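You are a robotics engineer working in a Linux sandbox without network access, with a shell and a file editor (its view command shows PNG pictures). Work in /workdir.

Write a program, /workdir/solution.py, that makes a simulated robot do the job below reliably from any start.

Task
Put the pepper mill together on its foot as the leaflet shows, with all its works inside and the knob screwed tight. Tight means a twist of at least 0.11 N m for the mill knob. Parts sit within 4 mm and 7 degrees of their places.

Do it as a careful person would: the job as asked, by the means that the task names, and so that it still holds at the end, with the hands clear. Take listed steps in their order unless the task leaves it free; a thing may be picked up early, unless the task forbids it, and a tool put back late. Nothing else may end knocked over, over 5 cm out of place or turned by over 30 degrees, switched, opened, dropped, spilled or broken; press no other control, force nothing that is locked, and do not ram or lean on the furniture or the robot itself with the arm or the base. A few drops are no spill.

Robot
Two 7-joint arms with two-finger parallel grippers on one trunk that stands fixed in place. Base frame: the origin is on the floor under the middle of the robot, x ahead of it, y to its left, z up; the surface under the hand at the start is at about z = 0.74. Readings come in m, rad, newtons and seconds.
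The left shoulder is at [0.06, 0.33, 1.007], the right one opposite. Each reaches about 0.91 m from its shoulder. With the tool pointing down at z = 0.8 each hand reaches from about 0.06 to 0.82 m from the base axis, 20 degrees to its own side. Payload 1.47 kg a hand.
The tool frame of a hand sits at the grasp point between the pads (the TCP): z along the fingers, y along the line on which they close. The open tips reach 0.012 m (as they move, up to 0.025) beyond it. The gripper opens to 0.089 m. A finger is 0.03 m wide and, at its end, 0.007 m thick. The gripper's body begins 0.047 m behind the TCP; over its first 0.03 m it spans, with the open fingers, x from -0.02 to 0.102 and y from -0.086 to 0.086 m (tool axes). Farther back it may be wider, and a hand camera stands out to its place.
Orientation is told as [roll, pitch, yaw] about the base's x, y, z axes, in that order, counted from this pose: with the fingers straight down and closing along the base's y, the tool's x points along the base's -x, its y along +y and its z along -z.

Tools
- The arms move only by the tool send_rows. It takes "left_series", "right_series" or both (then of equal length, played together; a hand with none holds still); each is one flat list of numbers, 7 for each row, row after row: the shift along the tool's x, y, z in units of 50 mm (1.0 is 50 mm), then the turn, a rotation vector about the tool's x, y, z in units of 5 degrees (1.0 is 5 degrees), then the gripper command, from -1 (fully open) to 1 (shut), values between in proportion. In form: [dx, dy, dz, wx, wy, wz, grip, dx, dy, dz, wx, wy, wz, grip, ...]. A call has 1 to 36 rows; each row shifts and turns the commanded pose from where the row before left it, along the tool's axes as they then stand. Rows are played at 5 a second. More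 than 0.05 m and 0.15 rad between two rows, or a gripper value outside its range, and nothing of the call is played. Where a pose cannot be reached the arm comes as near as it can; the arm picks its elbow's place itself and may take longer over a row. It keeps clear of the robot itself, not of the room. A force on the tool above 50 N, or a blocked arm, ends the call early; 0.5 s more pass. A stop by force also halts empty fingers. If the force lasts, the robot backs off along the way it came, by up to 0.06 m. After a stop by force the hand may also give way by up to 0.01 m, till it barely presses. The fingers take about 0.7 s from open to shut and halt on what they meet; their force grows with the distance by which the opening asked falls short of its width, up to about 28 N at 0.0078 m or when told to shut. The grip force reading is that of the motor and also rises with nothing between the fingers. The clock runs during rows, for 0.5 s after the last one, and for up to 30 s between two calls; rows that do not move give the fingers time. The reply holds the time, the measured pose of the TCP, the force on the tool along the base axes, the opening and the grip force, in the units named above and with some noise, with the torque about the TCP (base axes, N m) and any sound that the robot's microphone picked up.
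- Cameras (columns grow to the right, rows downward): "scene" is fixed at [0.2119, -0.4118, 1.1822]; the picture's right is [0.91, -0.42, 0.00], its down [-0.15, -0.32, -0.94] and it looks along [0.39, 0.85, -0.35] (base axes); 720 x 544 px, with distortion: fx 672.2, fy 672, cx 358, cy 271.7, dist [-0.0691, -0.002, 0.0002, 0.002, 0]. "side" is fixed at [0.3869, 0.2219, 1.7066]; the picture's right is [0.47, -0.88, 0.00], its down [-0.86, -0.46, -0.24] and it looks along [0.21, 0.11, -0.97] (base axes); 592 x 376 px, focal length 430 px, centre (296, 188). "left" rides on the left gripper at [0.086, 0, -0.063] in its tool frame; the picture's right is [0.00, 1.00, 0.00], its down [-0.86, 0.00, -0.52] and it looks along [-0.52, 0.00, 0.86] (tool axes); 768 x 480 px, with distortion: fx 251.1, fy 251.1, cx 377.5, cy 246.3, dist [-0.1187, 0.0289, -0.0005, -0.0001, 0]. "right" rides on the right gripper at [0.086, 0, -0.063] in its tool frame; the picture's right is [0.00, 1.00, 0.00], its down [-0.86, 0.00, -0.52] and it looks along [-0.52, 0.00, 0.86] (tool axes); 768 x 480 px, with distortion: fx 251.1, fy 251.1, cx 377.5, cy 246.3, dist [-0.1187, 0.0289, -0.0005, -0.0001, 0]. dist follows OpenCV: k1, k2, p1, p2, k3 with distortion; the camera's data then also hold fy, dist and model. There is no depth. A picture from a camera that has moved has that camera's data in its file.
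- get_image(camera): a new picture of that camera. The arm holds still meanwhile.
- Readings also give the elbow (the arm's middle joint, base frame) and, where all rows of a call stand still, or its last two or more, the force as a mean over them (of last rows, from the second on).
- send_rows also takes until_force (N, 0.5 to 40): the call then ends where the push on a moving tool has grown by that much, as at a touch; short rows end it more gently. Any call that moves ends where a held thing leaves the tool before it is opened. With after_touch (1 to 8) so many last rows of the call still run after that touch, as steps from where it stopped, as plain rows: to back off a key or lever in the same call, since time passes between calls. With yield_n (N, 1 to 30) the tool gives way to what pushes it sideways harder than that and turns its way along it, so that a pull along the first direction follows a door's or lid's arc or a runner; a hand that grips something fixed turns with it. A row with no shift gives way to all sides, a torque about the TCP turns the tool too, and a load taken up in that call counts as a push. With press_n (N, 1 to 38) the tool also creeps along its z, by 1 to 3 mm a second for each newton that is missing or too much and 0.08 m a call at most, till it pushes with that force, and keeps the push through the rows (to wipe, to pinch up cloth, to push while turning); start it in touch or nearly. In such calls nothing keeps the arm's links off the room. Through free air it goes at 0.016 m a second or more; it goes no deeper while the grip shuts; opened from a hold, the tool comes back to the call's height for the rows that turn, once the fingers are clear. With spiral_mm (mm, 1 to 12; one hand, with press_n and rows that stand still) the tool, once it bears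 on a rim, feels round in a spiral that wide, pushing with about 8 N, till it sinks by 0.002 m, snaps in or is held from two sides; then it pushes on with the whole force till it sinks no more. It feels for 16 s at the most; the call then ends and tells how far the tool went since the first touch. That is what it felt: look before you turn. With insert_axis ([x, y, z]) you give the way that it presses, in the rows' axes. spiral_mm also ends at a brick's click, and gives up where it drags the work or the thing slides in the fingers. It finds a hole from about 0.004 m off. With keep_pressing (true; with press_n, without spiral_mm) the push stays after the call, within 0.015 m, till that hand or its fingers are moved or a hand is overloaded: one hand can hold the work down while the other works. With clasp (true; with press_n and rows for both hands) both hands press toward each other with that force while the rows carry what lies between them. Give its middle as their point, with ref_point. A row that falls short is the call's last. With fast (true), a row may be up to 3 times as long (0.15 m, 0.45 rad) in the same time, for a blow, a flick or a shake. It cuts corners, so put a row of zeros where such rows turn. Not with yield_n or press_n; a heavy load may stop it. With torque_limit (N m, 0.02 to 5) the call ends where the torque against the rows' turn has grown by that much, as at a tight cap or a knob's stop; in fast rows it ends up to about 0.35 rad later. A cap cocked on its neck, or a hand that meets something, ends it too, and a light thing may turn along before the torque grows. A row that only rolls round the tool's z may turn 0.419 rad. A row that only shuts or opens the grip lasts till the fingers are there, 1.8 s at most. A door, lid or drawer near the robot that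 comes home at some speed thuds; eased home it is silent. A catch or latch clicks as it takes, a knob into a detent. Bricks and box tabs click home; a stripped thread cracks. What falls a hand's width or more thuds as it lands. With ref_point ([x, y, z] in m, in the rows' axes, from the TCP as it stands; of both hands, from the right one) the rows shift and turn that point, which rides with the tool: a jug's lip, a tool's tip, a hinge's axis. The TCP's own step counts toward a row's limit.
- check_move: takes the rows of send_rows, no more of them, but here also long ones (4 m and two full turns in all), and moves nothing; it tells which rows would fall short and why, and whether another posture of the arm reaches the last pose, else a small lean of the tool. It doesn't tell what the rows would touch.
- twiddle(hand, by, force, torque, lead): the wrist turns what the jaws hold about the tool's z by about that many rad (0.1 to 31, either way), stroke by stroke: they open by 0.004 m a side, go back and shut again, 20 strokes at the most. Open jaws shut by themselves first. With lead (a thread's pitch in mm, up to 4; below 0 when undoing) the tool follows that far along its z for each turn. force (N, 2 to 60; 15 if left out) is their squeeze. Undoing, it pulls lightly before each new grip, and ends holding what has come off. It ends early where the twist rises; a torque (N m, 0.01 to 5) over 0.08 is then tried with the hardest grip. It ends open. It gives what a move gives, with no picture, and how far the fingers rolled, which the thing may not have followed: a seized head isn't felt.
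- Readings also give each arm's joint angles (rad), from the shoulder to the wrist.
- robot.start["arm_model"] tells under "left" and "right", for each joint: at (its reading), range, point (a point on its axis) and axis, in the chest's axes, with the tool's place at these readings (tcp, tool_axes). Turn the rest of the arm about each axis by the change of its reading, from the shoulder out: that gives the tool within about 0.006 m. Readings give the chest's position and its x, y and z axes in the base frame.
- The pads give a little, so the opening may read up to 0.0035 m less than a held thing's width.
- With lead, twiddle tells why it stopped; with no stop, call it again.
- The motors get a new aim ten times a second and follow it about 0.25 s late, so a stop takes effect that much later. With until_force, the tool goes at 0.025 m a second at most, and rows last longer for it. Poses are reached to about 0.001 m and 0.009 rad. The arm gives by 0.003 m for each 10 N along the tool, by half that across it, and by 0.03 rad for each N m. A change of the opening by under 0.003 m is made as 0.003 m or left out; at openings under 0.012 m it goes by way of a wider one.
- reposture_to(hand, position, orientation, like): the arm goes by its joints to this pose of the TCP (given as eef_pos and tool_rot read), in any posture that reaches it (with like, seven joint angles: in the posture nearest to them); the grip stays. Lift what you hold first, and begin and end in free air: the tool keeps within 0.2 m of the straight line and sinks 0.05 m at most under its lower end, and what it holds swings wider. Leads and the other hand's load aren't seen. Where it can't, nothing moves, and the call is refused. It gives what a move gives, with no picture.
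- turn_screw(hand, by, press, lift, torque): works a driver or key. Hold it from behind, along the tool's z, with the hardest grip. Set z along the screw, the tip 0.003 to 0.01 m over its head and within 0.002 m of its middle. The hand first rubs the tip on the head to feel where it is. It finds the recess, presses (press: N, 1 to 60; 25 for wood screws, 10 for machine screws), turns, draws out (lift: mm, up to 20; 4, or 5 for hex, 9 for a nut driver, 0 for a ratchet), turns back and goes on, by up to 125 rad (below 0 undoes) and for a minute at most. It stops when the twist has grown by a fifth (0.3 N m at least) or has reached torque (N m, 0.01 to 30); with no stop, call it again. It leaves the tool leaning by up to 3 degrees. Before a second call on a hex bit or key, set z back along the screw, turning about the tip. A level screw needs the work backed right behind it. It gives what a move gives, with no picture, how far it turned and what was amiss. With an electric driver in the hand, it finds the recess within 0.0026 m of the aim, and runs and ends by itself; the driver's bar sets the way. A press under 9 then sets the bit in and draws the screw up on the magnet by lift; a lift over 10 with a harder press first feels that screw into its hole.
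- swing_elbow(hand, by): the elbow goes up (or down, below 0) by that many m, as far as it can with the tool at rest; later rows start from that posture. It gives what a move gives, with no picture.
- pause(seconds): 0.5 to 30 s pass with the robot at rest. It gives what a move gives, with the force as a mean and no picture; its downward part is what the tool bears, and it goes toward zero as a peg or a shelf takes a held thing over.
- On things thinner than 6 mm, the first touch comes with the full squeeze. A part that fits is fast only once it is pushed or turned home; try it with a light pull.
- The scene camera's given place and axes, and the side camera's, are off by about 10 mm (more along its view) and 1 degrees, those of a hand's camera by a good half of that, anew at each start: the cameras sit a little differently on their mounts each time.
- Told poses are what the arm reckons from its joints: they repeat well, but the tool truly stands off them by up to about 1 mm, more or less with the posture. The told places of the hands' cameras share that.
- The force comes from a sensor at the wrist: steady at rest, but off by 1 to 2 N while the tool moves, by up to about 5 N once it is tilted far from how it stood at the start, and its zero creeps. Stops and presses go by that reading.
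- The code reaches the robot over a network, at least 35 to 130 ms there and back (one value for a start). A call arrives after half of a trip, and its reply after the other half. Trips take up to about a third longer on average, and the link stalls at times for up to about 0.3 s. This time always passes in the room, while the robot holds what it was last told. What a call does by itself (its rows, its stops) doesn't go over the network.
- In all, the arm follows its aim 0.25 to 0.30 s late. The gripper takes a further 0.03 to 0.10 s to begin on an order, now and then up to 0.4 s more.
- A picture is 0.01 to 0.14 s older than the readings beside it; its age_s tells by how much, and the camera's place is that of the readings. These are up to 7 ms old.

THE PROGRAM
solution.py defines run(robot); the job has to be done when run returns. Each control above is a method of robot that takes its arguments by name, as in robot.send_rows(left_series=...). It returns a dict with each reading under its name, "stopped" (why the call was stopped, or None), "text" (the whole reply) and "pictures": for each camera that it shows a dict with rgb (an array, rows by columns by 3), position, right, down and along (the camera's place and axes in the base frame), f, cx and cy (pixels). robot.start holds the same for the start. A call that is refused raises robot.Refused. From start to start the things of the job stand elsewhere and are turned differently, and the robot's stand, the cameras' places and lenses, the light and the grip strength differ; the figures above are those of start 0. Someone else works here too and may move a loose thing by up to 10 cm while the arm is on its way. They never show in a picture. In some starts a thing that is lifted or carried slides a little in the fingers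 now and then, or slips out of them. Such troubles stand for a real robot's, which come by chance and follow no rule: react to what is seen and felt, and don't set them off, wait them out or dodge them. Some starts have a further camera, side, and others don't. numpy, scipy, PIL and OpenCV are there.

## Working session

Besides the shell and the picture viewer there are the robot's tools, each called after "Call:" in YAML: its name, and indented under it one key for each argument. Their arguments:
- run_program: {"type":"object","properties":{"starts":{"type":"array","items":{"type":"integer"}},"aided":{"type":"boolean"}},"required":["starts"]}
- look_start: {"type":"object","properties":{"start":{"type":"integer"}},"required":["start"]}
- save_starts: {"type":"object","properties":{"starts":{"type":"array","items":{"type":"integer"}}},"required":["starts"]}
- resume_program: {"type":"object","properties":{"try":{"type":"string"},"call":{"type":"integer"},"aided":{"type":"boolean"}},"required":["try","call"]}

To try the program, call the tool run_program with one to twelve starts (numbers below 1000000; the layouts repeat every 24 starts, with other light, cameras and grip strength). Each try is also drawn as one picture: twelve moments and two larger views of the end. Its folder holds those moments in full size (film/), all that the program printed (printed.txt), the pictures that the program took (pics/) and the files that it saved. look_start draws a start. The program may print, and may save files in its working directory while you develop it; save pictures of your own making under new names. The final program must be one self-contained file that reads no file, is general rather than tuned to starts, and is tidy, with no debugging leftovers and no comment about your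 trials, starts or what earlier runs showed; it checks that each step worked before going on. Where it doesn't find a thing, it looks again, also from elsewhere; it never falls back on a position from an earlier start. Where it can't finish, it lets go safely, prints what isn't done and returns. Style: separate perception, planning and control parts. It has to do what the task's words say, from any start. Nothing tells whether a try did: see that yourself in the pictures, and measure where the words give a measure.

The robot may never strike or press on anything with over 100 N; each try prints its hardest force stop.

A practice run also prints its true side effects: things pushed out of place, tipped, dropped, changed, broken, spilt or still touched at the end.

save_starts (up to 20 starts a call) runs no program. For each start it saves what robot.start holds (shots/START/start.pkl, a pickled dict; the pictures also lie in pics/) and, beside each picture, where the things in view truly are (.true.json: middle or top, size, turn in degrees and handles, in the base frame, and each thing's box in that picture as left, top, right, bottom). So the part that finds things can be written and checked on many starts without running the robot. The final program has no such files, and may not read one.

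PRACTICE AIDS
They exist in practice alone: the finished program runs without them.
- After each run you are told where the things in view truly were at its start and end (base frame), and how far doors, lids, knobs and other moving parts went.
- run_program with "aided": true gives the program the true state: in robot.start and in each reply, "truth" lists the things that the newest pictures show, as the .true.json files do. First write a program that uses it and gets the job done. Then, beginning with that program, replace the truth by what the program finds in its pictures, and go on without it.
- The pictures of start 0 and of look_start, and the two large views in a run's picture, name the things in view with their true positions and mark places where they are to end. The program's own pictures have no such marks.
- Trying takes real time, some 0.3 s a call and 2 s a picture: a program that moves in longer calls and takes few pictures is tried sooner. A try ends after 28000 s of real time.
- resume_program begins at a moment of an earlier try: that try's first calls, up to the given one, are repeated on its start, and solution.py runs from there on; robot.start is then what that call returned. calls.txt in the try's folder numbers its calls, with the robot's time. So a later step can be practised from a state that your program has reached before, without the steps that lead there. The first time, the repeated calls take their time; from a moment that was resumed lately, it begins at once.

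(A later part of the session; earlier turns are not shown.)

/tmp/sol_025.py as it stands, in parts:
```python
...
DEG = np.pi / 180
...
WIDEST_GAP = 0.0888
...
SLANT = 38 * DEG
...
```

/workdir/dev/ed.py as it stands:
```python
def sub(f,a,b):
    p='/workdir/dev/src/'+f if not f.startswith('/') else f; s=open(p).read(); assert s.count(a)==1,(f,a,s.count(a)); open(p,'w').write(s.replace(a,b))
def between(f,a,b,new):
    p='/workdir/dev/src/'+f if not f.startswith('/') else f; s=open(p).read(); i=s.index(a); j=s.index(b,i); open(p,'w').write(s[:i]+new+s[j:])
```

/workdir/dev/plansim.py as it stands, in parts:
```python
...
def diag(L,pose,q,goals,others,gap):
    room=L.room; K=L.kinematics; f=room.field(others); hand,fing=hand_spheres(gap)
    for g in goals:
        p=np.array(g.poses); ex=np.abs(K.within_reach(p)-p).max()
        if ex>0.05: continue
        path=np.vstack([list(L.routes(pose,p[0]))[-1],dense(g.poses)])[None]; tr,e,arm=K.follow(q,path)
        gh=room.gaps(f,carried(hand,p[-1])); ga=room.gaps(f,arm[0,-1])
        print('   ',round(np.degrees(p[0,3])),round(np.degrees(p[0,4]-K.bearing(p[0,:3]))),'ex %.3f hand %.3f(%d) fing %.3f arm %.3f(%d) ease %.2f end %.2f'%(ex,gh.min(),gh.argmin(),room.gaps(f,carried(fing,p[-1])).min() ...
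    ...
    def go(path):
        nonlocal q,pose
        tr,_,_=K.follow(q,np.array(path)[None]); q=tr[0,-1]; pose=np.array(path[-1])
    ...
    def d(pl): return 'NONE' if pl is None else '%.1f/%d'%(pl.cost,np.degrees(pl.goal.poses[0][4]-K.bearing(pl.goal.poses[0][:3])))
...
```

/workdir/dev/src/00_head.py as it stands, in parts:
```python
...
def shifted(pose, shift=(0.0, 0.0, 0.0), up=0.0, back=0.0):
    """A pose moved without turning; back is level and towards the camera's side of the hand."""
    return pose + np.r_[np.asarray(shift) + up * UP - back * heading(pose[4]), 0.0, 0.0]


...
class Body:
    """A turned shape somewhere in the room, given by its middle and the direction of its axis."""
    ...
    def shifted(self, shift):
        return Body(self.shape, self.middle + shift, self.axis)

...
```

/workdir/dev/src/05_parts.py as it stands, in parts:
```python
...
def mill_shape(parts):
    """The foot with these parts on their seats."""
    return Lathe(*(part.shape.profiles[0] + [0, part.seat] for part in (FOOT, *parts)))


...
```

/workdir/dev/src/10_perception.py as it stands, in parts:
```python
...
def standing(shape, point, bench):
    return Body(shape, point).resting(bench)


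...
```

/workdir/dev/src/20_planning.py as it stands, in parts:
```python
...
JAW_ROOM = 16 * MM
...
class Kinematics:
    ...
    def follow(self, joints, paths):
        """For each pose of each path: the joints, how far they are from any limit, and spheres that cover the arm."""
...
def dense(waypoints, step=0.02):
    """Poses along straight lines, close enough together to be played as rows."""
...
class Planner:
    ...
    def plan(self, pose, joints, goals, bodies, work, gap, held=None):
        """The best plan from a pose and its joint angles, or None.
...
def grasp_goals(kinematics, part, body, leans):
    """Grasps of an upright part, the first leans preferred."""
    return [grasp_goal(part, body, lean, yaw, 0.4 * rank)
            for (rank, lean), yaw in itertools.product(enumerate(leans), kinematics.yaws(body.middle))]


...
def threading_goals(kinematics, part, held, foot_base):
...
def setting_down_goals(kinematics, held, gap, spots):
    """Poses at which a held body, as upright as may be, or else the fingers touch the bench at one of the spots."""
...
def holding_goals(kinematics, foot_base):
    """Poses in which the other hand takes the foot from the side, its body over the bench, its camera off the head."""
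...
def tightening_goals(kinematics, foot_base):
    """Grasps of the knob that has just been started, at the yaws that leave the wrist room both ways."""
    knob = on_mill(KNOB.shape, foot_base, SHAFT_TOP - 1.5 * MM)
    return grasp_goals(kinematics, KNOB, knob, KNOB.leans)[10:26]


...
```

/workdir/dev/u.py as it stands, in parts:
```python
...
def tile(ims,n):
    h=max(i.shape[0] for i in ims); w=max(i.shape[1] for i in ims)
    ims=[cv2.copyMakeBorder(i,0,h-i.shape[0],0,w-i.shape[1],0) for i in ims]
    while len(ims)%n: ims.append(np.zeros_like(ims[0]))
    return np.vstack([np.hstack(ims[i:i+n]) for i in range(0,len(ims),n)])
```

```bash
cd /workdir && cat dev/src/30_control* dev/src/40_job*
```

```text
# ======================================================================================
# Control
# ======================================================================================

class Arm:
    """One arm with its gripper and its camera.

    Its places are counted as its camera counts them, so that it meets what it has seen. Rows go on
    from the pose last commanded, the aim, which the measured pose follows to within a millimetre.
    """

    def __init__(self, robot, side):
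        self.robot, self.side = robot, side
        self.pose, self.offset = np.zeros(5), np.zeros(3)
        self.read(robot.start, trust=1)
        self.command = 1 - 2 * min(self.gap, WIDEST_GAP) / WIDEST_GAP

    def read(self, reply, trust=0.0):
        """Takes in a reply's readings, and draws the aim towards the measured pose by the given share."""
        def reading(name):
            return np.array(reply[f'{self.side}_{name}'], float)

        self.joints, self.gap = reading('joint angles'), float(reading('finger_gap'))
        self.force = reading('mean force' if f'{self.side}_mean force' in reply else 'contact_force')
        self.torque = reading('wrist_torque')
        self.axes = Rotation.from_euler('xyz', reading('tool_rot')).as_matrix() @ TOOL_DOWN
        yaw = np.arctan2(-self.axes[0, 1], self.axes[1, 1])
        lean = np.arctan2(self.axes[:, 2] @ heading(yaw), -self.axes[2, 2])
        self.pose = np.r_[reading('eef_pos') + self.offset, lean, self.pose[4] + wrapped(yaw - self.pose[4])]
        if trust == 1:
            self.aim, self.aim_axes = self.pose.copy(), self.axes
        else:
            self.aim = self.aim + trust * (self.pose - self.aim)
            self.aim_axes = turn(trust * Rotation.from_matrix(self.axes @ self.aim_axes.T).as_rotvec()) @ self.aim_axes

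    def play(self, poses, **options):
        """One call with a row for each pose; returns why it stopped early, if it did."""
        poses = np.vstack([self.aim, poses, poses[-1], poses[-1]])
        axes = np.concatenate([self.aim_axes[None], tool_axes(poses[1:])])
        steps = np.einsum('nji,nj->ni', axes[:-1], np.diff(poses[:, :3], axis=0))
        turns = Rotation.from_matrix(axes[:-1].transpose(0, 2, 1) @ axes[1:]).as_rotvec()
        rows = np.c_[steps / 0.05, turns / (5 * DEG), np.full(len(steps), self.command)]
        reply = self.robot.send_rows(**{f'{self.side}_series': rows.ravel().tolist()}, **options)
        stop = reply['stopped'] or next((line for line in reply['text'].splitlines()
                                         if 'out of reach' in line or 'leant on' in line), None)
        self.pose[4] = (poses[0, 4] + poses[-1, 4]) / 2
        self.aim, self.aim_axes = poses[-1], axes[-1]
        self.read(reply, trust=1 if stop or 'press_n' in options else 0.25)
        if stop and 'left the tool' in stop:
            raise Trouble(f'what the {self.side} hand held has slipped out of it')
        if stop and np.ptp(poses[:, [0, 1, 3, 4]], axis=0).max() < 2 * MM:
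            self.aim, self.aim_axes = np.r_[poses[-1, :2], self.pose[2], poses[-1, 3:]], axes[-1]
        return stop

    def follow(self, poses, **options):
        for first in range(0, len(poses), 34):
            stop = self.play(poses[first:first + 34], **options)
            if stop:
                return stop
        return None

    def travel(self, poses):
        """Follows poses through free air."""
        stop = self.follow(poses)
        if stop:
            raise Trouble(f'the {self.side} hand did not get where it should: {stop}')

    def move(self, *waypoints, step=0.02):
        self.travel(dense([self.aim, *waypoints], step)[1:])

    def feel(self, goal, force, step):
        """Goes straight towards a pose until it meets something; tells whether it did."""
        stop = self.follow(dense([self.aim, goal], step)[1:], until_force=force)
        if stop and 'as much as was asked' not in stop:
            raise Trouble(f'the {self.side} hand was stopped: {stop}')
        return bool(stop)

    def press(self, poses):
        """Follows poses while pressing lightly downwards."""
        self.play(poses, press_n=2.5, insert_axis=(-UP @ self.aim_axes).tolist())

    def stir(self):
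        """Rubs what the hand holds in a small spiral on what it bears on, so that it drops in where it fits."""
        share = np.sqrt(np.arange(1, 32) / 31)
        spiral = np.vstack([share[:, None] * heading(5 * np.pi * share), [(-0.6, 0, 0), (-0.3, 0, 0), (0, 0, 0)]])
        self.press([shifted(self.aim, 3.2 * MM * point) for point in spiral])

    def open_to(self, gap):
        self.command = float(np.clip(1 - 2 * gap / WIDEST_GAP, -1, 1))
        self.read(self.robot.send_rows(**{f'{self.side}_series': [0.0] * 6 + [self.command]}))

    def holds(self, width):
        return self.command == 1 and 0.8 * width - MM < self.gap < 1.15 * width + 2 * MM

    def reposture(self, pose, joints):
        """Goes to a pose in the posture nearest to the given joint angles."""
        orientation = Rotation.from_matrix(tool_axes(pose) @ TOOL_DOWN).as_euler('xyz')
        try:
            reply = self.robot.reposture_to(hand=self.side, position=(pose[:3] - self.offset).tolist(),
                                            orientation=orientation.tolist(), like=list(joints))
        except self.robot.Refused:
            return self.move(pose)
        self.pose[4] = pose[4]
        self.read(reply, trust=1)
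        if reply['stopped']:
            raise Trouble(f'the {self.side} arm did not change its posture: {reply["stopped"]}')

    def twiddle(self, angle, torque):
        """Screws on what is between the jaws, stroke by stroke; returns whether it met the torque, and how far it went."""
        reply = self.robot.twiddle(hand=self.side, by=angle, lead=THREAD_PITCH / MM, force=15, torque=torque)
        self.pose[4] += reply[f'{self.side}_joint angles'][6] - self.joints[6]
        self.read(reply, trust=1)
        self.command = 1 - 2 * self.gap / WIDEST_GAP
        return 'torque asked for' in (reply['stopped'] or ''), abs(reply['fingers rolled'])

    def look(self, setting):
        picture = self.robot.get_image(camera=self.side)['pictures'][self.side]
        change = np.r_[picture['position'] - self.axes @ CAMERA_PLACE - self.pose[:3], 0, 0]
        self.offset, self.pose, self.aim = self.offset + change[:3], self.pose + change, self.aim + change
        return View(picture, setting, self.pose[:3].copy(), self.axes, self.gap)


# ======================================================================================
# The job
# ======================================================================================

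HAND_HOME = np.array([0.45, 0.45, 1.06, 0, -30 * DEG]), (-0.3, -0.25, 0, 2.05, 0, 1.35, 2.3)
HELPER_HOME = np.array([0.36, -0.56, 1.05, 0, -75 * DEG]), (-0.65, -0.35, 0, 2.15, 0, 1.35, -2.5)
SURVEY = np.array([(0.64, 0.48, 1, 0, -30), (0.62, 0.42, 1, 25, -90), (0.63, 0.05, 1, 0, -70),
                   (0.62, 0.05, 1, -20, -160), (0.63, 0.28, 1, -20, -180), (0.61, 0.50, 1, -20, -200),
                   (0.62, 0.18, 1, 15, -270)]) * [1, 1, 1, DEG, DEG]
SURVEYS = (SURVEY, SURVEY[::-1] + [0.05, 0.1, 0, 0, 15 * DEG], SURVEY + [-0.06, -0.1, 0, 0, -20 * DEG])
TRIES_PER_PART = 7


class Job:
    def __init__(self, robot):
        self.hand, self.helper = Arm(robot, 'left'), Arm(robot, 'right')
        self.kinematics, self.helper_kinematics = (Kinematics(robot.start, side) for side in ('left', 'right'))
        self.scene, self.room = Scene(), None
        self.part, self.load = None, None  # what the hand holds, and its body in the tool's frame
        self.mishaps = []  # poses of the hand at which a step went wrong
        self.helper_way = []  # how the right hand has come to the foot

    # ---- Looking and getting about ----

    def look(self):
        return self.hand.look(self.scene.setting)

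    def held(self):
        return self.load.carried(self.hand.pose[:3], self.hand.axes)

    def plan(self, goals, work=(), gap=None, without=()):
        for goal, pose in itertools.product(goals, self.mishaps):
            goal.cost += (np.abs(goal.poses[0] - pose) < [0.04, 0.04, 1, 10 * DEG, 25 * DEG]).all()
        return Planner(self.kinematics, self.room).plan(
            self.hand.aim, self.hand.joints, goals, self.scene.others(*work, *without),
            [self.scene.bodies[part] for part in work], gap or self.hand.gap, self.load)

    def lift(self):
        """Raises the hand a little; at the mill, until it and its load are off the shaft."""
        hand, way = self.hand, 0.03
        lowest = self.held().lowest if self.part else hand.pose[2] - 0.03
        if FOOT in self.scene.bodies and np.hypot(*(hand.pose[:2] - self.scene.foot_base[:2])) < 0.04:
            way = max(way, self.scene.foot_base[2] + SHAFT_TOP + 0.015 - lowest)
        hand.move(shifted(hand.aim, up=way), step=0.01)

    def fly(self, pose):
        """Goes to a pose over everything on the bench, or as near to it as the arm reaches."""
        hand = self.hand
        if self.part:
            pose = shifted(pose, up=max(np.linalg.norm(self.load.base) + self.load.shape.radius - 0.06, 0))
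        corners = [np.r_[hand.aim[:2], pose[2], hand.aim[3:]]] * bool(hand.aim[2] < pose[2] - 0.03)
        hand.move(*self.kinematics.within_reach(dense([hand.aim, *corners, pose], step=0.025)[1:]), step=0.03)

    def look_around(self, pose):
        self.fly(pose)
        view = self.look()
        if self.part:
            view.disregard(self.held())
        return view

    def inspect(self, part):
        """Looks at a part from close by and from all sides, to tell how it lies."""
        views = []
        for goals in viewing_goals(self.kinematics, self.scene.bodies[part])[::-1]:
            plan = self.plan(goals)
            if plan:
                self.hand.travel(plan.route)
                views.append(self.look())
        if views:
            self.scene.settle(part, views)

    def survey(self):
        """Finds all parts and what else stands on the bench, looking from more places while one is in doubt."""
        scene, views = self.scene, []
        for poses in SURVEYS:
            views += [self.look_around(pose) for pose in poses]
            if scene.find_all(views, self.part):
                break
        if FOOT not in (*scene.bodies, self.part):
            raise Trouble('the foot is not to be found')
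        self.room = Room(scene.setting.bench, *bench_relief(views, scene.others()))
        if not self.part and scene.next_part in scene.bodies and scene.on_shaft(scene.next_part):
            self.inspect(scene.next_part)

    def start_afresh(self):
        """Brings both hands from wherever they are to their places over the bench."""
        hand = self.hand
        if hand.command == 1:
            hand.open_to(0)
            if not (self.part and hand.holds(self.part.grip_width)):
                self.let_go()
        self.release_foot()
        if hand.pose[2] < SURVEY[0, 2]:
            self.lift()
            self.fly(np.r_[hand.aim[:2], HAND_HOME[0][2], hand.aim[3:]])
        self.helper.reposture(*HELPER_HOME)
        hand.reposture(*HAND_HOME)

    # ---- Taking and setting down ----

    def grasp_plan(self, part, leans, without=()):
        body = self.scene.bodies[part]
        goals = (grasp_goals(self.kinematics, part, body, leans) if body.upright
                 else righting_goals(self.kinematics, part, body))
        return self.plan(goals, [part], part.grip_width + JAW_ROOM, without)

    def take(self, part, plan):
        hand, scene, (over, grasp) = self.hand, self.scene, plan.goal.poses
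        scene.bodies[part] = plan.goal.detail
        hand.open_to(part.grip_width + JAW_ROOM)
        hand.travel(plan.route)
        views = [self.look()]
        grasp = grasp_pose(part, scene.locate(part, views), *grasp[3:])
        scene.unsure.add(part)
        hand.move(np.r_[grasp[:2], over[2], grasp[3:]])
        if hand.feel(shifted(grasp, up=0.01), force=8, step=5 * MM):
            raise Trouble(f'the hand met something on its way down to the {part.name}')
        body = scene.locate(part, [*views, self.look()])
        if hand.feel(grasp_pose(part, body, *grasp[3:]), force=8, step=3 * MM):
            hand.move(shifted(hand.aim, up=1.5 * MM))
        hand.open_to(0)
        if not hand.holds(part.grip_width):
            raise Trouble(f'what is between the fingers is not as wide as the {part.name}')
        self.part, self.load = part, scene.pick_up(part, self.look())
        self.lift()

    def let_go(self):
        self.hand.open_to(self.hand.gap + JAW_ROOM)
        self.part, self.load = None, None

    def set_down(self, spots):
        hand, part = self.hand, self.part
        plan = self.plan(setting_down_goals(self.kinematics, self.load, hand.gap, spots))
        if not plan:
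            raise Trouble(f'there is no place to put the {part.name} down')
        hand.travel(plan.route)
        _, down, away = plan.goal.poses
        if not hand.feel(shifted(down, up=8 * MM), force=4, step=5 * MM):
            hand.feel(shifted(down, up=-4 * MM), force=3, step=MM)
        self.scene.bodies[part] = standing(part.shape, plan.goal.detail, self.scene.setting.bench)
        self.let_go()
        hand.move(away)

    def set_aside(self, away_from):
        self.set_down(resting_places(Planner(self.kinematics, self.room), self.part, self.scene.others(), away_from))

    def fetch(self, part):
        """Takes a part the way it is needed, first standing it up or making room if that is not possible."""
        for _ in range(6):
            if part not in self.scene.bodies:
                raise Trouble(f'the {part.name} is not to be found')
            if part in self.scene.unsure and not self.scene.on_shaft(part):
                self.inspect(part)
            plan = self.scene.bodies[part].upright and self.grasp_plan(part, part.leans)
            if plan:
                return self.take(part, plan)
            self.make_way(part)
        raise Trouble(f'the hand cannot get at the {part.name}')

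    def make_way(self, part):
        """Stands a part somewhere else, or failing that one of its neighbours."""
        bodies, old = self.scene.bodies, self.scene.bodies[part]
        near = sorted((other for other in bodies if other not in (part, FOOT)),
                      key=lambda other: np.linalg.norm(bodies[other].middle - old.middle))[:4]
        blockers = (other for other in near if self.grasp_plan(part, ANY_LEAN, without=[other]))
        for mover in itertools.chain([part] * (part is not FOOT or not old.upright), blockers, near):
            plan = self.grasp_plan(mover, ANY_LEAN)
            if plan:
                self.take(mover, plan)
                self.set_aside(old)
                if not plan.goal.detail.upright:
                    self.survey()
                return
        raise Trouble(f'the hand cannot get at the {part.name}')

    def site_mill(self):
        """Stands the bare foot where both hands can work at it."""
        planners = (Planner(kinematics, self.room) for kinematics in (self.kinematics, self.helper_kinematics))
        foot, loose = self.scene.bodies[FOOT], {part: self.scene.bodies[part] for part in PARTS[1:]
                                                if part in self.scene.bodies}
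        sites = mill_site(*planners, self.hand.aim, self.hand.joints, foot, loose)
        if len(sites) and not (foot.upright and np.allclose(sites[0], foot.base)):
            self.fetch(FOOT)
            self.set_down(sites)

    # ---- Putting parts on the shaft ----

    def underside(self):
        return self.held().base[2] - self.scene.foot_base[2]

    def look_past_load(self):
        """Measures the mill, and how the held part sits in the fingers."""
        view = self.look()
        self.scene.locate(FOOT, [view], [self.held()])
        self.load = self.scene.locate_held(view, self.load)

    def bring_over_shaft(self, goals):
        plan = self.plan(goals(self.kinematics, self.part, self.load, self.scene.foot_base), [FOOT])
        if not plan:
            raise Trouble(f'the {self.part.name} cannot be brought over the shaft')
        self.hand.travel(plan.route)
        self.look_past_load()
        yaw = plan.goal.poses[0][4]
        self.hand.move(upright_pose(self.load, self.scene.foot_base + (SHAFT_TOP + 0.02) * UP, yaw))
        return yaw

    def sink(self, goal):
        """Lowers the held part until it bears on something, slowly wherever it may."""
        hand, top = self.hand, max([35 * MM] + [part.seat + part.shape.height for part in self.scene.fitted])
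        for height, step in ((SHAFT_TOP - 14 * MM, 0.6 * MM), (top + 7 * MM, 3 * MM), (goal, 0.6 * MM)):
            way = self.underside() - max(height, goal)
            if way > MM and hand.feel(shifted(hand.aim, up=-way), force=2.5 if step < MM else 5, step=step):
                return

    def lower_to_seat(self, yaw):
        hand, part, height = self.hand, self.part, SHAFT_TOP + 7 * MM
        for offset in PROBES:
            hand.move(upright_pose(self.load, self.scene.foot_base + offset + height * UP, yaw), step=5 * MM)
            for _ in range(4):
                self.sink(part.seat - 6 * MM)
                height = self.underside()
                if height > part.seat + 3.5 * MM:
                    hand.stir()
                if not part.seat + 3.5 * MM < self.underside() < height - 2 * MM:
                    break
            self.look_past_load()
            if np.hypot(*(self.held().base - self.scene.foot_base)[:2]) > 7 * MM:
                raise Trouble(f'the {part.name} is not on the shaft')
            if self.underside() < part.seat + part.slack:
                return
            height = self.underside() + 3 * MM
            hand.move(shifted(hand.aim, up=3 * MM))
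        raise Trouble(f'the {part.name} does not go down to its seat')

    def start_knob(self, yaw):
        """Sets the knob on the shaft and gives it a first turn, until the mill's weight hangs on it."""
        hand = self.hand
        for offset in PROBES[[0, 1, 3, 5]]:
            hand.move(upright_pose(self.load, self.scene.foot_base + offset + (SHAFT_TOP + 7 * MM) * UP, yaw))
            unloaded = hand.force[2]
            hand.feel(shifted(hand.aim, up=-0.014), force=3, step=MM)
            base = self.load.carried(hand.aim[:3], hand.aim_axes).base
            for angles in np.split(np.linspace(yaw, yaw - FIRST_TURN, 41)[1:], 4):
                hand.press([np.r_[upright_pose(self.load, base, angle)[:2], hand.aim[2:4], angle] for angle in angles])
                if self.held().base[2] < base[2] - 4 * MM:
                    raise Trouble('the knob has slid off the shaft')
            hand.move(shifted(hand.aim, up=3 * MM), step=MM)
            if hand.force[2] < unloaded - 1.5:
                return hand.move(shifted(hand.aim, up=-2.5 * MM), step=MM)
            hand.move(shifted(hand.aim, up=4 * MM))
            self.look_past_load()
        raise Trouble('the knob does not take the thread')

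    def fit(self, part):
        self.fetch(part)
        if part is KNOB:
            self.start_knob(self.bring_over_shaft(knob_goals))
        else:
            self.lower_to_seat(self.bring_over_shaft(threading_goals))
        self.let_go()
        self.hand.move(withdrawn(self.hand.aim))
        self.scene.confirm_seat(part, self.look())

    # ---- Tightening ----

    def hold_foot(self):
        helper, goals = self.helper, holding_goals(self.helper_kinematics, self.scene.foot_base)
        plan = Planner(self.helper_kinematics, self.room).plan(
            helper.aim, helper.joints, goals, self.scene.others(FOOT), [self.scene.bodies[FOOT]], WIDEST_GAP)
        if not plan:
            raise Trouble('the right hand cannot reach the foot')
        self.helper_way = [helper.aim, *plan.route, *dense(plan.goal.poses, step=0.01)[1:]]
        helper.open_to(WIDEST_GAP)
        helper.travel(plan.route)
        for pose in plan.goal.poses[1:]:
            if helper.feel(pose, force=6, step=5 * MM):
                raise Trouble('the right hand met something on its way to the foot')
        helper.open_to(0)
        if not helper.holds(2 * FOOT.shape.radius):
            raise Trouble('the right hand has missed the foot')

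    def release_foot(self):
        """Takes the right hand back the way it came."""
        helper, way, self.helper_way = self.helper, self.helper_way, []
        if way:
            helper.open_to(WIDEST_GAP)
            helper.move(*way[np.linalg.norm(np.array(way) - helper.aim, axis=1).argmin()::-1], step=0.03)

    def screw_home(self):
        """Turns the knob until it has withstood the aimed twist twice, the second time hardly turning."""
        was_tight = False
        for _ in range(7):
            tight, rolled = self.hand.twiddle(31, AIMED_TWIST)
            if tight and was_tight and rolled < 1.5:
                return
            was_tight = tight
        raise Trouble('the knob does not get tight')

    def tighten_knob(self):
        hand, scene, planned = self.hand, self.scene, self.scene.foot_base
        plan = self.plan(tightening_goals(self.kinematics, planned), [FOOT], KNOB.grip_width + JAW_ROOM)
        if not plan:
            raise Trouble('the hand cannot get at the knob')
        hand.open_to(KNOB.grip_width + JAW_ROOM)
        hand.travel(plan.route)
        scene.locate(FOOT, [self.look()])
        self.hold_foot()
        scene.locate(FOOT, [self.look()])
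        over, grasp = (shifted(pose, scene.foot_base - planned) for pose in plan.goal.poses)
        hand.move(over)
        if hand.feel(grasp, force=6, step=5 * MM):
            raise Trouble('the hand met something on its way down to the knob')
        self.screw_home()
        hand.open_to(KNOB.grip_width + JAW_ROOM)
        hand.move(withdrawn(hand.aim))
        self.release_foot()
        scene.confirm_knob(self.look())

    # ---- The whole ----

    def work(self):
        """Does all that is still to do, from whatever state the hands and the bench are in."""
        self.start_afresh()
        self.survey()
        if self.part:
            self.set_aside(self.held())
            self.survey()
        if not self.scene.fitted:
            self.site_mill()
        for part in PARTS[1 + len(self.scene.fitted):]:
            self.fit(part)
        self.tighten_knob()

    def give_up(self):
        """Lowers what the hand holds onto whatever is under it, and takes both hands away."""
        hand = self.hand
        if self.part:
            hand.follow(dense([hand.aim, shifted(hand.aim, up=self.scene.setting.bench - self.held().lowest)], 5 * MM)[1:],
                        until_force=4)
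            self.let_go()
        self.start_afresh()


def run(robot):
    job, tries = Job(robot), Counter()
    while tries[len(job.scene.fitted)] < TRIES_PER_PART:
        try:
            return job.work()
        except (Trouble, robot.Refused) as trouble:
            print(f'Setback: {trouble}.')
            tries[len(job.scene.fitted)] += 1
            job.mishaps.append(job.hand.aim)
    with suppress(Trouble, robot.Refused):
        job.give_up()
    left = [f'the {part.name} is not fitted' for part in PARTS[1 + len(job.scene.fitted):]]
    print('Not done: ' + ', '.join([*left, 'the knob is not tight']) + '.')
```

```bash
cd /workdir && cat dev/exp_drop.py dev/exp.sh dev/rec.py dev/sum.sh dev/ed.py; cat dev/plansim.py | head -70
```

```text
def run(robot):
    job = Job(robot); rng = np.random.default_rng(int(abs(robot.start['left_eef_pos'][0]) * 1e4) + SEED); PD = {p.name: p for p in PARTS}
    def again():
        job.start_afresh(); job.survey()
        if job.part: job.set_aside(job.held()); job.survey()
    def get(part):
        for _ in range(5):
            try:
                job.fetch(part); return True
            except Trouble as t:
                job.mishaps.append(job.hand.aim)
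                try: again()
                except Trouble: pass
    again()
    for name in DROPS:
        part = PD[name]
        if not get(part): continue
        note('take DROP', name)
        try:
            hand = job.hand
            spots = resting_places(Planner(job.kinematics, job.room), part, job.scene.others(), job.held())
            goals = [Goal([np.r_[s + rng.uniform(0.06, 0.12) * UP, rng.choice([-60, -50, -40])  * DEG, y]], rng.random() * 3) for s in spots for y in job.kinematics.yaws(s)[::3]]
            hand.travel(job.plan(goals).route)
            hand.open_to(hand.gap + 0.02); job.part = job.load = None
            robot.pause(seconds=2)
        except Trouble: pass
        again()
        ok = get(part)
        note('take RESULT', name, ok, _T().get(name, {}).get('tilt'))
        if ok:
            try: job.set_aside(job.held())
            except Trouble: again()
# exp.sh EXP.py 'python line' : dev build with another run()
cd /workdir; cat dev/src/*.py > solution.py; echo "$2" >> solution.py; cat $1 dev/rec.py >> solution.py; python3 -c "import solution"


# ---- development recorder (not part of the final program) ----
import pickle as _pickle, time as _time, traceback as _tb
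_out = None
np.set_printoptions(precision=1, suppress=True, linewidth=170)
def note(*a):
    global _out
    if _out is None: _out = open('out.txt', 'w')
    print(f'[{REC.n}]', *[round(float(x), 2) if isinstance(x, (float, np.floating)) else x for x in a], file=_out, flush=True)
class _Recorder:
    def __init__(s, robot):
        s._robot = robot; s.start = robot.start; s.Refused = robot.Refused; s._f = open('calls.pkl', 'wb'); s.n = 0
        s._dump('start', {}, robot.start)
    def _dump(s, name, kw, r):
        if isinstance(r, dict):
            r = dict(r)
            if r.get('pictures'): r['pictures'] = {c: {k: v for k, v in p.items() if k != 'rgb'} for c, p in r['pictures'].items()}
        _pickle.dump((name, kw, r), s._f); s._f.flush()
    def __getattr__(s, name):
        fn = getattr(s._robot, name)
        def call(**kw):
            s.n += 1
            try: r = fn(**kw)
            except s.Refused as e:
                s._dump(name, kw, 'REFUSED ' + str(e)); raise
            s._dump(name, kw, r); s.last = r
            return r
        return call
def _P(p): return np.r_[p[:3] * 1e3, p[3:] / DEG]
def _spy(owner, name, before=None, after=None):
    old = owner[name] if isinstance(owner, dict) else getattr(owner, name)
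    def new(*a, **k):
        state = before(*a, **k) if before else None
        r = old(*a, **k)
        if after: after(r, state, *a, **k)
        return r
    owner.__setitem__(name, new) if isinstance(owner, dict) else setattr(owner, name, new)
_last = {}
_spy(globals(), 'align', after=lambda r, st, *a, **k: _last.update(like=r[1]))
_spy(Scene, 'locate', lambda s, part, *a, **k: s.bodies[part].middle,
     lambda r, old, s, part, *a, **k: note('  locate', part.name, r.middle[:2] * 1e3, 'by', (r.middle - old) * 1e3, 'like', _last['like']))
_spy(Planner, 'plan', after=lambda r, st, s, *a, **k: note('  plan', r and (round(float(r.cost), 1), _P(r.goal.poses[0]), len(r.route))))
_spy(Arm, 'feel', after=lambda r, st, s, goal, *a, **k: r and k.get('force', 9) > 2.5 and note('  felt', s.side, _P(s.pose), 'short', (s.pose[2] - goal[2]) * 1e3, 'F', s.force))
_spy(Arm, 'twiddle', after=lambda r, st, s, *a: note('  twiddle', r, REC.last['stopped'], [l for l in REC.last['text'].split(chr(10)) if 'sound' in l or 'heard' in l]))
_spy(Job, 'take', lambda s, part, *a: note('take', part.name), lambda r, st, s, *a: note('  load', s.load.middle * 1e3, 'gap', s.hand.gap * 1e3))
_spy(Job, 'sink', after=lambda r, st, s, *a: note('  sunk to seat +', (s.underside() - s.part.seat) * 1e3, 'at', s.load.carried(s.hand.pose[:3], s.hand.axes).base[:2] * 1e3))
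_spy(Arm, 'press', after=lambda r, st, s, *a: note('  pressed', _P(s.pose), s.force))
def _truth(v, st, job):
    T = {t['name'].replace('mill ', ''): t for t in REC.last.get('truth') or []}
    if job.part and job.part.name in T:
        t = T[job.part.name]; b = job.load.carried(v.tcp, v.tool)
        note('  held truth-belief (tool)', (np.array(t['centre']) + job.hand.offset - b.middle) @ v.tool * 1e3, 'tilt', t.get('tilt'), 'gap', job.hand.gap * 1e3)
_spy(Job, 'look', after=_truth)
_spy(globals(), 'find_on_shaft', after=lambda r, st, v, part, mill: note('  onshaft', part.name, (r[0].base[2] - mill.base[2] - part.seat) * 1e3, r[1]))
_spy(globals(), 'find_standing', after=lambda r, st, v, *a: len(v) > 1 and note('  standing', ' '.join(f'{p.name[-4:]}:{l:.2f}' for p, (b, l) in r.items())))
def _T(): return {t['name'].replace('mill ', ''): t for t in REC.last.get('truth') or []}
def _found(r, st, s, views, held=None):
    T = _T()
    note('survey', len(views), r, 'fitted', len(s.fitted), 'missing', [p.name for p in PARTS if p not in (*s.bodies, *s.fitted, held)],
         [(p.name, np.round(b.middle * 1e3), round(b.tilt / DEG), T.get(p.name, {}).get('centre'), T.get(p.name, {}).get('tilt')) for p, b in s.bodies.items() if p in s.unsure and p is not FOOT or not b.upright])
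_spy(globals(), 'find_lie', after=lambda r, st, v, p, point, reach, o: reach == 6 * MM and note('  LIE', p.name, len(v), np.round(r[0].middle * 1e3), round(r[0].tilt / DEG), r[1], 'truth', _T().get(p.name, {}).get('centre'), _T().get(p.name, {}).get('tilt')))
_spy(Scene, 'find_all', after=_found)
_spy(Job, 'set_down', lambda s, *a: note('set_down', s.part.name))
_spy(Trouble, '__init__', lambda s, *a: note('TROUBLE', *a))
_run = run
def run(robot):
    global REC
    REC = _Recorder(robot); t = _time.process_time()
    try: _run(REC)
    except Exception:
        note(_tb.format_exc()); print('CRASH', _tb.format_exc()[-300:])
    note('cpu', _time.process_time() - t, 'calls', REC.n)
#!/bin/sh
# sum.sh RUN... : short story of a try
for r in "$@"; do echo "== $r"
grep -v "plan\|locate\|load \[\|felt\|standing\|held truth" /workdir/runs/$r/out.txt | sed 's/sunk to seat/S/; s/ at \[.*//; s/pressed.*/P/; s/onshaft [a-z ]*/O /; s/the twist at the wrist rose to the torque asked for//; s/array//g; s/  */ /g; s/(.[a-z ]*., ([^)]*), 0, \[[^]]*\], 0),* *//g; s/, None, None//g; s/truth None None//; s/missing \[\] //' | cut -c1-260 | awk '{if ($2=="take"||$2=="TROUBLE"||$2=="survey") printf "\n%s", $1; $1=""; printf "%s", $0}'; echo; done
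def sub(f,a,b):
    p='/workdir/dev/src/'+f if not f.startswith('/') else f; s=open(p).read(); assert s.count(a)==1,(f,a,s.count(a)); open(p,'w').write(s.replace(a,b))
def between(f,a,b,new):
    p='/workdir/dev/src/'+f if not f.startswith('/') else f; s=open(p).read(); i=s.index(a); j=s.index(b,i); open(p,'w').write(s[:i]+new+s[j:])
import sys; sys.path.insert(0,'/workdir/dev')
from ld import *
load_src(['00','05','10','20'])
W=pickle.load(open('/workdir/dev/world13.pkl','rb'))
def diag(L,pose,q,goals,others,gap):
    room=L.room; K=L.kinematics; f=room.field(others); hand,fing=hand_spheres(gap)
    for g in goals:
        p=np.array(g.poses); ex=np.abs(K.within_reach(p)-p).max()
        if ex>0.05: continue
        path=np.vstack([list(L.routes(pose,p[0]))[-1],dense(g.poses)])[None]; tr,e,arm=K.follow(q,path)
        gh=room.gaps(f,carried(hand,p[-1])); ga=room.gaps(f,arm[0,-1])
        print('   ',round(np.degrees(p[0,3])),round(np.degrees(p[0,4]-K.bearing(p[0,:3]))),'ex %.3f hand %.3f(%d) fing %.3f arm %.3f(%d) ease %.2f end %.2f'%(ex,gh.min(),gh.argmin(),room.gaps(f,carried(fing,p[-1])).min(),ga.min(),ga.argmin(),e.min(),e[0,-1]),tr[0,-1])
def sim(s):
    bench,top,H,mid=W[s]; C=calls(f'013_start{s}',False); room=Room(bench,top,H)
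    L,R=(Planner(Kinematics(C[0][2],a),room) for a in('left','right')); K=L.kinematics
    last=[r for n,kw,r in C if 'left_series' in kw][-1]; q=np.array(last['left_joint angles']); pose=np.array([0.62,0.18,1.0,15*DEG,-270*DEG])
    B={p:Body(p.shape,mid[p.name]) for p in PARTS}; foot=B.pop(FOOT); t=time.time()
    sites=mill_site(L,R,pose,q,foot,B); sites=None if np.allclose(sites[0],foot.base) else sites; out=[f'{s} foot {foot.base[:2]} -> {None if sites is None else sites[0][:2]} {time.time()-t:.1f}s']
    def go(path):
        nonlocal q,pose
        tr,_,_=K.follow(q,np.array(path)[None]); q=tr[0,-1]; pose=np.array(path[-1])
    def pick(p,b,others,leans):
        pl=L.plan(pose,q,grasp_goals(K,p,b,leans),others,[b],p.grip_width+JAW_ROOM)
        if pl is None:
            if os.environ.get('DBG'): diag(L,pose,q,grasp_goals(K,p,b,leans),others,p.grip_width+JAW_ROOM)
            return None,None
        g=pl.goal.poses[-1]; go(np.vstack([pl.route,dense(pl.goal.poses)])); A=tool_axes(g)
        go(dense([g,shifted(g,up=0.03)])); return pl,Body(p.shape,(b.middle-g[:3])@A,b.axis@A)
    def d(pl): return 'NONE' if pl is None else '%.1f/%d'%(pl.cost,np.degrees(pl.goal.poses[0][4]-K.bearing(pl.goal.poses[0][:3])))
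    if sites is not None:
        pl,h=pick(FOOT,foot,list(B.values()),FOOT.leans)
        p2=pl and L.plan(pose,q,setting_down_goals(K,h,sites),list(B.values()),[],FOOT.grip_width,h); out.append(f'foot {d(pl)} {d(p2)}')
        if p2: go(np.vstack([p2.route,dense(p2.goal.poses)])); foot=standing(FOOT,p2.goal.detail,type('S',(),{'bench':bench}))
    done=[]
    for p in (*STACK,KNOB):
        b=B.pop(p); sh=mill_shape(done); mill=Body(sh,foot.base+UP*sh.height/2)
        pl,h=pick(p,b,[mill,*B.values()],p.leans)
        p2=pl and L.plan(pose,q,threading_goals(K,p,h,foot.base),list(B.values()),[mill],p.grip_width,h)
        if p2: go(np.vstack([p2.route,dense(p2.goal.poses)]))
        out.append(f'{p.name.split()[-1]} {d(pl)} {d(p2)}'); done.append(p)
    st=np.array([0.36, -0.56, 1.05, 0, -60 * DEG]); qr=np.array(last['right_joint angles']); qr=R.kinematics.follow(np.array(C[0][2]['right_joint angles']),dense([np.r_[C[0][2]['right_eef_pos'],0,0],st])[None])[0][0,-1]
    pl=R.plan(st,qr,holding_goals(R.kinematics,foot.base),[],[mill],WIDEST_GAP)
    out.append(f'hold '+('NONE' if pl is None else f'{pl.cost:.1f} {np.degrees(pl.goal.poses[0][4]):.0f}')+' %.0fs'%(time.time()-t))
    print(' | '.join(out),flush=True)
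for s in (map(int,sys.argv[1:]) if sys.argv[1:] else SURV): sim(s)
```

```bash
cd /workdir && cat dev/ld.py | head -40; python3 - <<'E'
import sys; sys.path.insert(0,'dev')
from ed import *
f='/workdir/dev/plansim.py'
sub(f,"setting_down_goals(K,h,sites)","setting_down_goals(K,h,FOOT.grip_width,sites)")
sub(f,"standing(FOOT,p2.goal.detail,type('S',(),{'bench':bench}))","standing(FOOT.shape,p2.goal.detail,bench)")
sub(f,"threading_goals(K,p,h,foot.base)","(knob_goals if p is KNOB else threading_goals)(K,p,h,foot.base)")
sub(f,"    st=np.array([0.36","""    go(dense([pose,shifted(pose,up=0.07)])); sh=mill_shape(done); mill=Body(sh,foot.base+UP*sh.height/2)
    out.append('tight '+d(L.plan(pose,q,tightening_goals(K,foot.base),[],[mill],KNOB.grip_width+JAW_ROOM)))
    st=np.array([0.36""")
E
time python3 dev/plansim.py 2>&1 | cut -c1-420
```

```text
import sys,pickle,json,glob,os,re,time
import numpy as np, cv2
sys.path.insert(0,'/workdir/dev')
from u import tile
np.set_printoptions(precision=2,suppress=True,linewidth=170)
def load_src(files=None):
    g=sys.modules['__main__'].__dict__
    for f in sorted(glob.glob('/workdir/dev/src/*.py')):
        if files is None or os.path.basename(f)[:2] in files: exec(compile(open(f).read(),f,'exec'),g)
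def calls(run,rgb=True):
    files={c:iter(sorted(glob.glob(f'/workdir/runs/{run}/pics/*_{c}.png'),key=lambda n:int(os.path.basename(n).split('_')[0]))) for c in('left','right','scene','side')}
    out=[]; f=open(f'/workdir/runs/{run}/calls.pkl','rb')
    while True:
        try: n,kw,r=pickle.load(f)
        except EOFError: break
        if rgb and isinstance(r,dict):
            for c,p in (r.get('pictures') or {}).items(): p['rgb']=cv2.imread(next(files[c]))[:,:,::-1].copy()
        out.append((n,kw,r))
    return out
def shots(run):
    """(call number, picture, last readings) of each left picture"""
    C=calls(run); out=[]; last=C[0][2]
    for i,(n,kw,r) in enumerate(C):
        if isinstance(r,dict) and 'left_eef_pos' in r: last=r
        if n=='get_image' and kw['camera']=='left': out.append((i,r['pictures']['left'],last))
    return out
NAMES=['mill foot','ring burr','mill spring','shaft guide','maple band','mill barrel','mill collar','drive disc','mill head','brass spacer','mill knob']
def truth(s):
    T={}
    for f in glob.glob(f'/workdir/shots/{s%24}/pics/*.true.json'):
        for t in json.load(open(f))['things']:
            if t['name'] in NAMES: T[t['name']]=np.array(t['centre'][:2]+[0.74])
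    return T
def overlay(view,bodies,centre,half=0.04,size=300,gain=1.4,draw=True):
    outline=sys.modules['__main__'].outline
    uv=view.project(centre); r=half*view.lens[0,0]/np.dot(centre-view.eye,view.axes[:,2])
    s=size/(2*r)
    M=np.array([[s,0,size/2-s*uv[0]],[0,s,size/2-s*uv[1]]])
    im=cv2.warpAffine(view.rgb[:,:,::-1].copy(),M,(size,size),flags=cv2.INTER_CUBIC)
    im=np.clip(255*(im/255.*gain)**0.8,0,255).astype(np.uint8)
0 foot [0.51 0.34] -> [0.53 0.22] 1.3s | foot 0.1/-224 0.1/-194 | burr 0.7/-354 0.5/-334 | spring 0.5/-354 0.4/-323 | guide 0.8/-125 0.6/-107 | band 0.5/-25 0.5/-66 | barrel 0.5/-234 0.8/-282 | collar 0.2/-294 0.5/-293 | disc 0.2/-265 0.5/-224 | head 0.4/-165 0.4/-85 | spacer 0.5/-135 0.5/-125 | knob 0.2/-175 0.6/-45 | tight 0.1/-255 | hold 1.3 -99 7s
3 foot [0.62 0.53] -> [0.52 0.22] 1.1s | foot 0.2/-264 0.2/-165 | burr 0.4/-55 0.5/-117 | spring 1.0/-55 0.5/-117 | guide NONE NONE | band 0.1/-105 0.4/-116 | barrel 0.3/-55 0.5/-126 | collar 0.1/-85 0.5/-36 | disc 0.3/-55 0.5/-44 | head 0.2/-55 0.3/-85 | spacer 0.8/-25 0.5/-87 | knob 0.4/-125 0.5/-44 | tight 0.1/-255 | hold NONE 7s
4 foot [0.62 0.5 ] -> [0.52 0.2 ] 1.2s | foot 0.2/-244 0.2/-224 | burr 0.4/-294 0.5/-262 | spring 0.3/-314 0.4/-262 | guide 0.4/-294 0.5/-292 | band 0.5/-105 0.5/-76 | barrel 0.3/-85 0.6/-136 | collar 0.2/-95 0.4/-116 | disc 0.2/-105 0.5/-125 | head 0.3/-65 0.4/-85 | spacer 0.9/-55 0.4/-126 | knob 0.2/-95 0.5/-35 | tight 0.1/-255 | hold 1.2 -100 7s
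5 foot [0.58 0.42] -> [0.53 0.27] 1.1s | foot 0.1/-234 0.1/-253 | burr 3.0/-204 2.8/-204 | spring 1.4/-354 0.4/-282 | guide 1.2/-254 0.9/-252 | band 0.4/-324 0.6/-253 | barrel 0.1/-284 0.5/-272 | collar 0.4/-344 0.5/-303 | disc 0.2/-225 0.4/-225 | head 0.2/-185 0.3/-95 | spacer 0.4/-105 0.6/-75 | knob NONE NONE | tight 0.1/-105 | hold 1.4 -103 6s
6 foot [0.61 0.29] -> [0.53 0.27] 1.2s | foot 0.1/-244 0.1/-253 | burr 0.5/-234 0.6/-233 | spring 0.2/-314 0.4/-233 | guide 0.2/-294 0.5/-233 | band 0.3/-284 0.5/-233 | barrel 0.1/-234 0.5/-303 | collar 0.4/-165 0.4/-126 | disc 0.4/-65 0.5/-45 | head 0.4/-25 0.4/-75 | spacer 0.4/-35 0.5/-65 | knob 0.2/-35 0.5/-35 | tight 0.1/-255 | hold 1.5 -91 7s
7 foot [0.62 0.12] -> [0.52 0.18] 1.2s | foot 0.1/-274 0.1/-253 | burr 0.3/-274 0.5/-292 | spring 2.6/-274 0.8/-262 | guide 0.6/-264 0.5/-292 | band 0.3/-304 0.5/-323 | barrel 0.3/-314 0.5/-282 | collar 0.5/-314 0.5/-293 | disc 1.1/-324 0.5/-292 | head 0.5/-135 0.4/-85 | spacer 0.3/-45 0.5/-55 | knob NONE NONE | tight 0.1/-105 | hold 1.2 -96 7s
8 foot [0.69 0.23] -> [0.53 0.27] 1.1s | foot 0.1/-274 0.1/-253 | burr 0.2/-294 0.5/-292 | spring 0.1/-284 0.3/-242 | guide 4.0/-304 0.9/-233 | band 2.0/-344 1.4/-283 | barrel 0.3/-294 0.7/-233 | collar 0.3/-274 0.5/-293 | disc 0.3/-245 0.4/-224 | head 1.1/-304 0.6/-293 | spacer 2.3/-304 0.5/-262 | knob NONE NONE | tight 0.1/-255 | hold 1.4 -103 7s
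9 foot [0.68 0.12] -> [0.53 0.2 ] 1.1s | foot 0.1/-274 0.5/-224 | burr 1.9/-284 0.7/-233 | spring 0.1/-254 0.3/-243 | guide 2.8/-274 0.5/-292 | band 0.4/-314 0.8/-303 | barrel 0.2/-274 0.8/-223 | collar 0.3/-324 0.5/-293 | disc 0.7/-345 0.5/-305 | head 0.2/-255 0.4/-175 | spacer 5.9/-344 0.9/-282 | knob 0.2/-325 0.9/-44 | tight 0.1/-255 | hold 1.2 -95 7s
10 foot [0.7  0.11] -> [0.53 0.2 ] 1.2s | foot 0.1/-284 0.2/-283 | burr 0.3/-304 1.0/-313 | spring 0.7/-274 0.5/-303 | guide NONE NONE | band NONE NONE | barrel 0.5/-274 0.7/-282 | collar 0.5/-284 0.6/-282 | disc 0.4/-235 0.5/-215 | head 0.2/-175 0.3/-85 | spacer 0.5/-55 0.5/-35 | knob NONE NONE | tight 0.1/-105 | hold 1.2 -100 6s
11 foot [0.52 0.3 ] -> [0.53 0.27] 1.1s | foot 0.1/-234 0.0/-224 | burr 0.2/-244 0.5/-272 | spring 0.3/-314 0.4/-282 | guide NONE NONE | band 0.4/-304 0.5/-323 | barrel 0.2/-294 0.7/-334 | collar 0.4/-314 0.5/-303 | disc 0.3/-255 0.4/-235 | head 0.2/-195 0.3/-185 | spacer 0.9/-314 0.4/-262 | knob 1.0/-75 0.6/-35 | tight 0.1/-255 | hold 1.4 -103 7s
12 foot [0.74 0.14] -> [0.52 0.13] 1.4s | foot 0.1/-294 0.1/-224 | burr 1.7/-334 0.6/-282 | spring 0.3/-274 0.4/-313 | guide 4.3/-55 0.8/-116 | band 0.1/-105 0.4/-116 | barrel 0.2/-95 0.9/-116 | collar 1.6/-65 0.5/-116 | disc 0.1/-85 0.5/-35 | head 0.3/-185 0.4/-75 | spacer 0.3/-35 0.5/-45 | knob 0.2/-35 0.6/-45 | tight 0.1/-255 | hold 4.3 -98 8s
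13 foot [0.68 0.5 ] -> [0.6  0.08] 0.9s | foot 0.2/-304 0.5/-344 | burr 0.3/-284 0.5/-303 | spring 0.7/-334 0.4/-313 | guide 0.4/-264 0.6/-344 | band 0.2/-264 0.6/-313 | barrel NONE NONE | collar 3.4/-354 1.1/-334 | disc 0.2/-325 0.5/-294 | head 0.3/-305 0.3/-324 | spacer 3.8/-35 0.6/-66 | knob 0.3/-55 0.6/-45 | tight 0.1/-255 | hold 2.0 -118 6s
real	1m22.856s
user	1m20.188s
sys	0m2.847s
```

```bash
cd /workdir && python3 - <<'E'
import sys; sys.path.insert(0,'dev')
from ed import *
f='/workdir/dev/plansim.py'
between(f,"    st=np.array([0.36","    pl=R.plan","""    st=np.array([0.36, -0.56, 1.05, 0, -75 * DEG]); qr=R.kinematics.follow(np.array((-0.65, -0.35, 0, 2.15, 0, 1.35, -2.5)),np.tile(st,(1,20,1)))[0][0,-1]
""")
sub(f,"    out.append(f'hold '","""    if pl is None: diag(R,st,qr,holding_goals(R.kinematics,foot.base),[],WIDEST_GAP)
    out.append(f'hold '""")
sub(f,"        p2=pl and L.plan(pose,q,(knob","""        if pl is None: out.append('ANY '+d(L.plan(pose,q,grasp_goals(K,p,b,(0, SLANT, 20 * DEG, -20 * DEG, -40 * DEG)),[mill,*B.values()],[b],p.grip_width+JAW_ROOM)))
        p2=pl and L.plan(pose,q,(knob""")
E
time python3 dev/plansim.py 3 5 7 8 10 11 12 13 2>&1 | sed 's/| [a-z]* [0-9.]*\/-[0-9]* [0-9.]*\/-[0-9]* //g' | cut -c1-300; diff <(sed -n '/def follow/,/return track/p' /tmp/sol_025.py | head -30) <(sed -n '/def follow/,/return track/p' dev/src/20_planning.py | head -30); grep -n "FOREARM" /tmp/sol_025.py
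```

```text
3 foot [0.62 0.53] -> [0.52 0.22] 1.2s | ANY 2.5/-204 | guide NONE NONE | tight 0.1/-255 | hold 1.5 -87 7s
5 foot [0.58 0.42] -> [0.53 0.27] 1.1s | ANY 1.8/-15 | knob NONE NONE | tight 0.1/-105 | hold 1.7 -85 6s
7 foot [0.62 0.12] -> [0.52 0.18] 1.3s | ANY 1.8/-224 | knob NONE NONE | tight 0.1/-105 | hold 1.3 -96 7s
8 foot [0.69 0.23] -> [0.53 0.27] 1.1s | ANY 2.4/-304 | knob NONE NONE | tight 0.1/-255 | hold 1.7 -85 7s
10 foot [0.7  0.11] -> [0.53 0.2 ] 1.2s | ANY NONE | guide NONE NONE | ANY NONE | band NONE NONE | ANY 1.0/-55 | knob NONE NONE | tight 0.1/-105 | hold 1.5 -88 9s
11 foot [0.52 0.3 ] -> [0.53 0.27] 1.1s | ANY 2.8/-45 | guide NONE NONE | tight 0.1/-255 | hold 1.7 -85 7s
    -68 -151 ex 0.000 hand 0.067(7) fing 0.141 arm 0.065(1) ease -0.03 end -0.03 [ 0.17  0.79  0.5   1.93  2.31  0.6  -3.04]
    -68 -144 ex 0.000 hand 0.051(7) fing 0.144 arm 0.052(1) ease 0.10 end 0.10 [ 0.15  0.8   0.5   1.9   2.09  0.61 -2.9 ]
    -68 -137 ex 0.000 hand 0.037(7) fing 0.149 arm 0.040(1) ease 0.22 end 0.22 [ 0.12  0.83  0.51  1.87  1.87  0.63 -2.78]
    -68 -131 ex 0.000 hand 0.024(7) fing 0.154 arm 0.031(1) ease 0.34 end 0.34 [ 0.1   0.86  0.52  1.82  1.66  0.67 -2.66]
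    -68 -124 ex 0.000 hand 0.014(7) fing 0.159 arm 0.024(1) ease 0.45 end 0.45 [ 0.09  0.9   0.52  1.77  1.46  0.72 -2.55]
    -68 -118 ex 0.000 hand 0.011(7) fing 0.165 arm 0.021(1) ease 0.52 end 0.54 [ 0.08  0.94  0.51  1.7   1.29  0.79 -2.46]
    -68 -111 ex 0.000 hand 0.013(7) fing 0.163 arm 0.022(1) ease 0.52 end 0.63 [ 0.08  0.99  0.5   1.61  1.13  0.88 -2.38]
    -68 -105 ex 0.000 hand 0.018(7) fing 0.157 arm 0.026(1) ease 0.52 end 0.70 [ 0.09  1.04  0.49  1.5   0.99  0.98 -2.31]
    -68 -99 ex 0.000 hand 0.019(9) fing 0.152 arm 0.030(2) ease 0.52 end 0.75 [ 0.11  1.11  0.48  1.37  0.87  1.09 -2.25]
    -68 -93 ex 0.000 hand 0.003(9) fing 0.147 arm 0.029(9) ease 0.52 end 0.66 [ 0.14  1.19  0.48  1.21  0.77  1.22 -2.2 ]
    -68 -87 ex 0.009 hand -0.008(9) fing 0.143 arm 0.032(9) ease 0.20 end 0.46 [ 0.18  1.29  0.48  1.01  0.67  1.37 -2.15]
12 foot [0.74 0.14] -> [0.52 0.13] 1.4s | tight 0.1/-255 | hold NONE 8s
13 foot [0.68 0.5 ] -> [0.6  0.08] 0.9s | ANY 0.5/-295 | barrel NONE NONE | tight 0.1/-255 | hold 4.4 -118 7s
12c12
<         elbow, wrist, forearm, across = points[:, 3], points[:, 5], directions[:, 4], directions[:, 5]
---
>         elbow, wrist, forearm, across = points[:, 3], points[:, 5], directions[:, 4], self.mirror * directions[:, 5]
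14,15c14,15
<         covers = [(elbow, 0.08), (wrist, 0.058), (points[:, 6], 0.05), ((wrist + points[:, 6]) / 2, 0.055)]
<         covers += [(wrist - back * forearm - side * across, radius) for back, side, radius in FOREARM]
---
>         covers = [(elbow, 0.095), (points[:, 6], 0.05), ((wrist + points[:, 6]) / 2, 0.055)]
>         covers += [(wrist - back * forearm + side * across, radius) for back, side, radius in FOREARM]
18,30d17
<     def follow(self, poses, **options):
<         for first in range(0, len(poses), 34):
<             stop = self.play(poses[first:first + 34], **options)
<             if stop:
<                 return stop
<         return None
< 
<     def travel(self, poses):
<         """Follows poses through free air."""
<         stop = self.follow(poses)
<         if stop:
<             raise Trouble(f'the {self.side} hand did not get where it should: {stop}')
< 
803:FOREARM = ((0.27, 0, 0.068), (0.21, 0, 0.066), (0.15, 0, 0.058), (0.10, 0.025, 0.058), (0.05, 0.04, 0.058),
856:        covers += [(wrist - back * forearm - side * across, radius) for back, side, radius in FOREARM]
real	0m58.927s
user	0m57.071s
sys	0m2.002s
```

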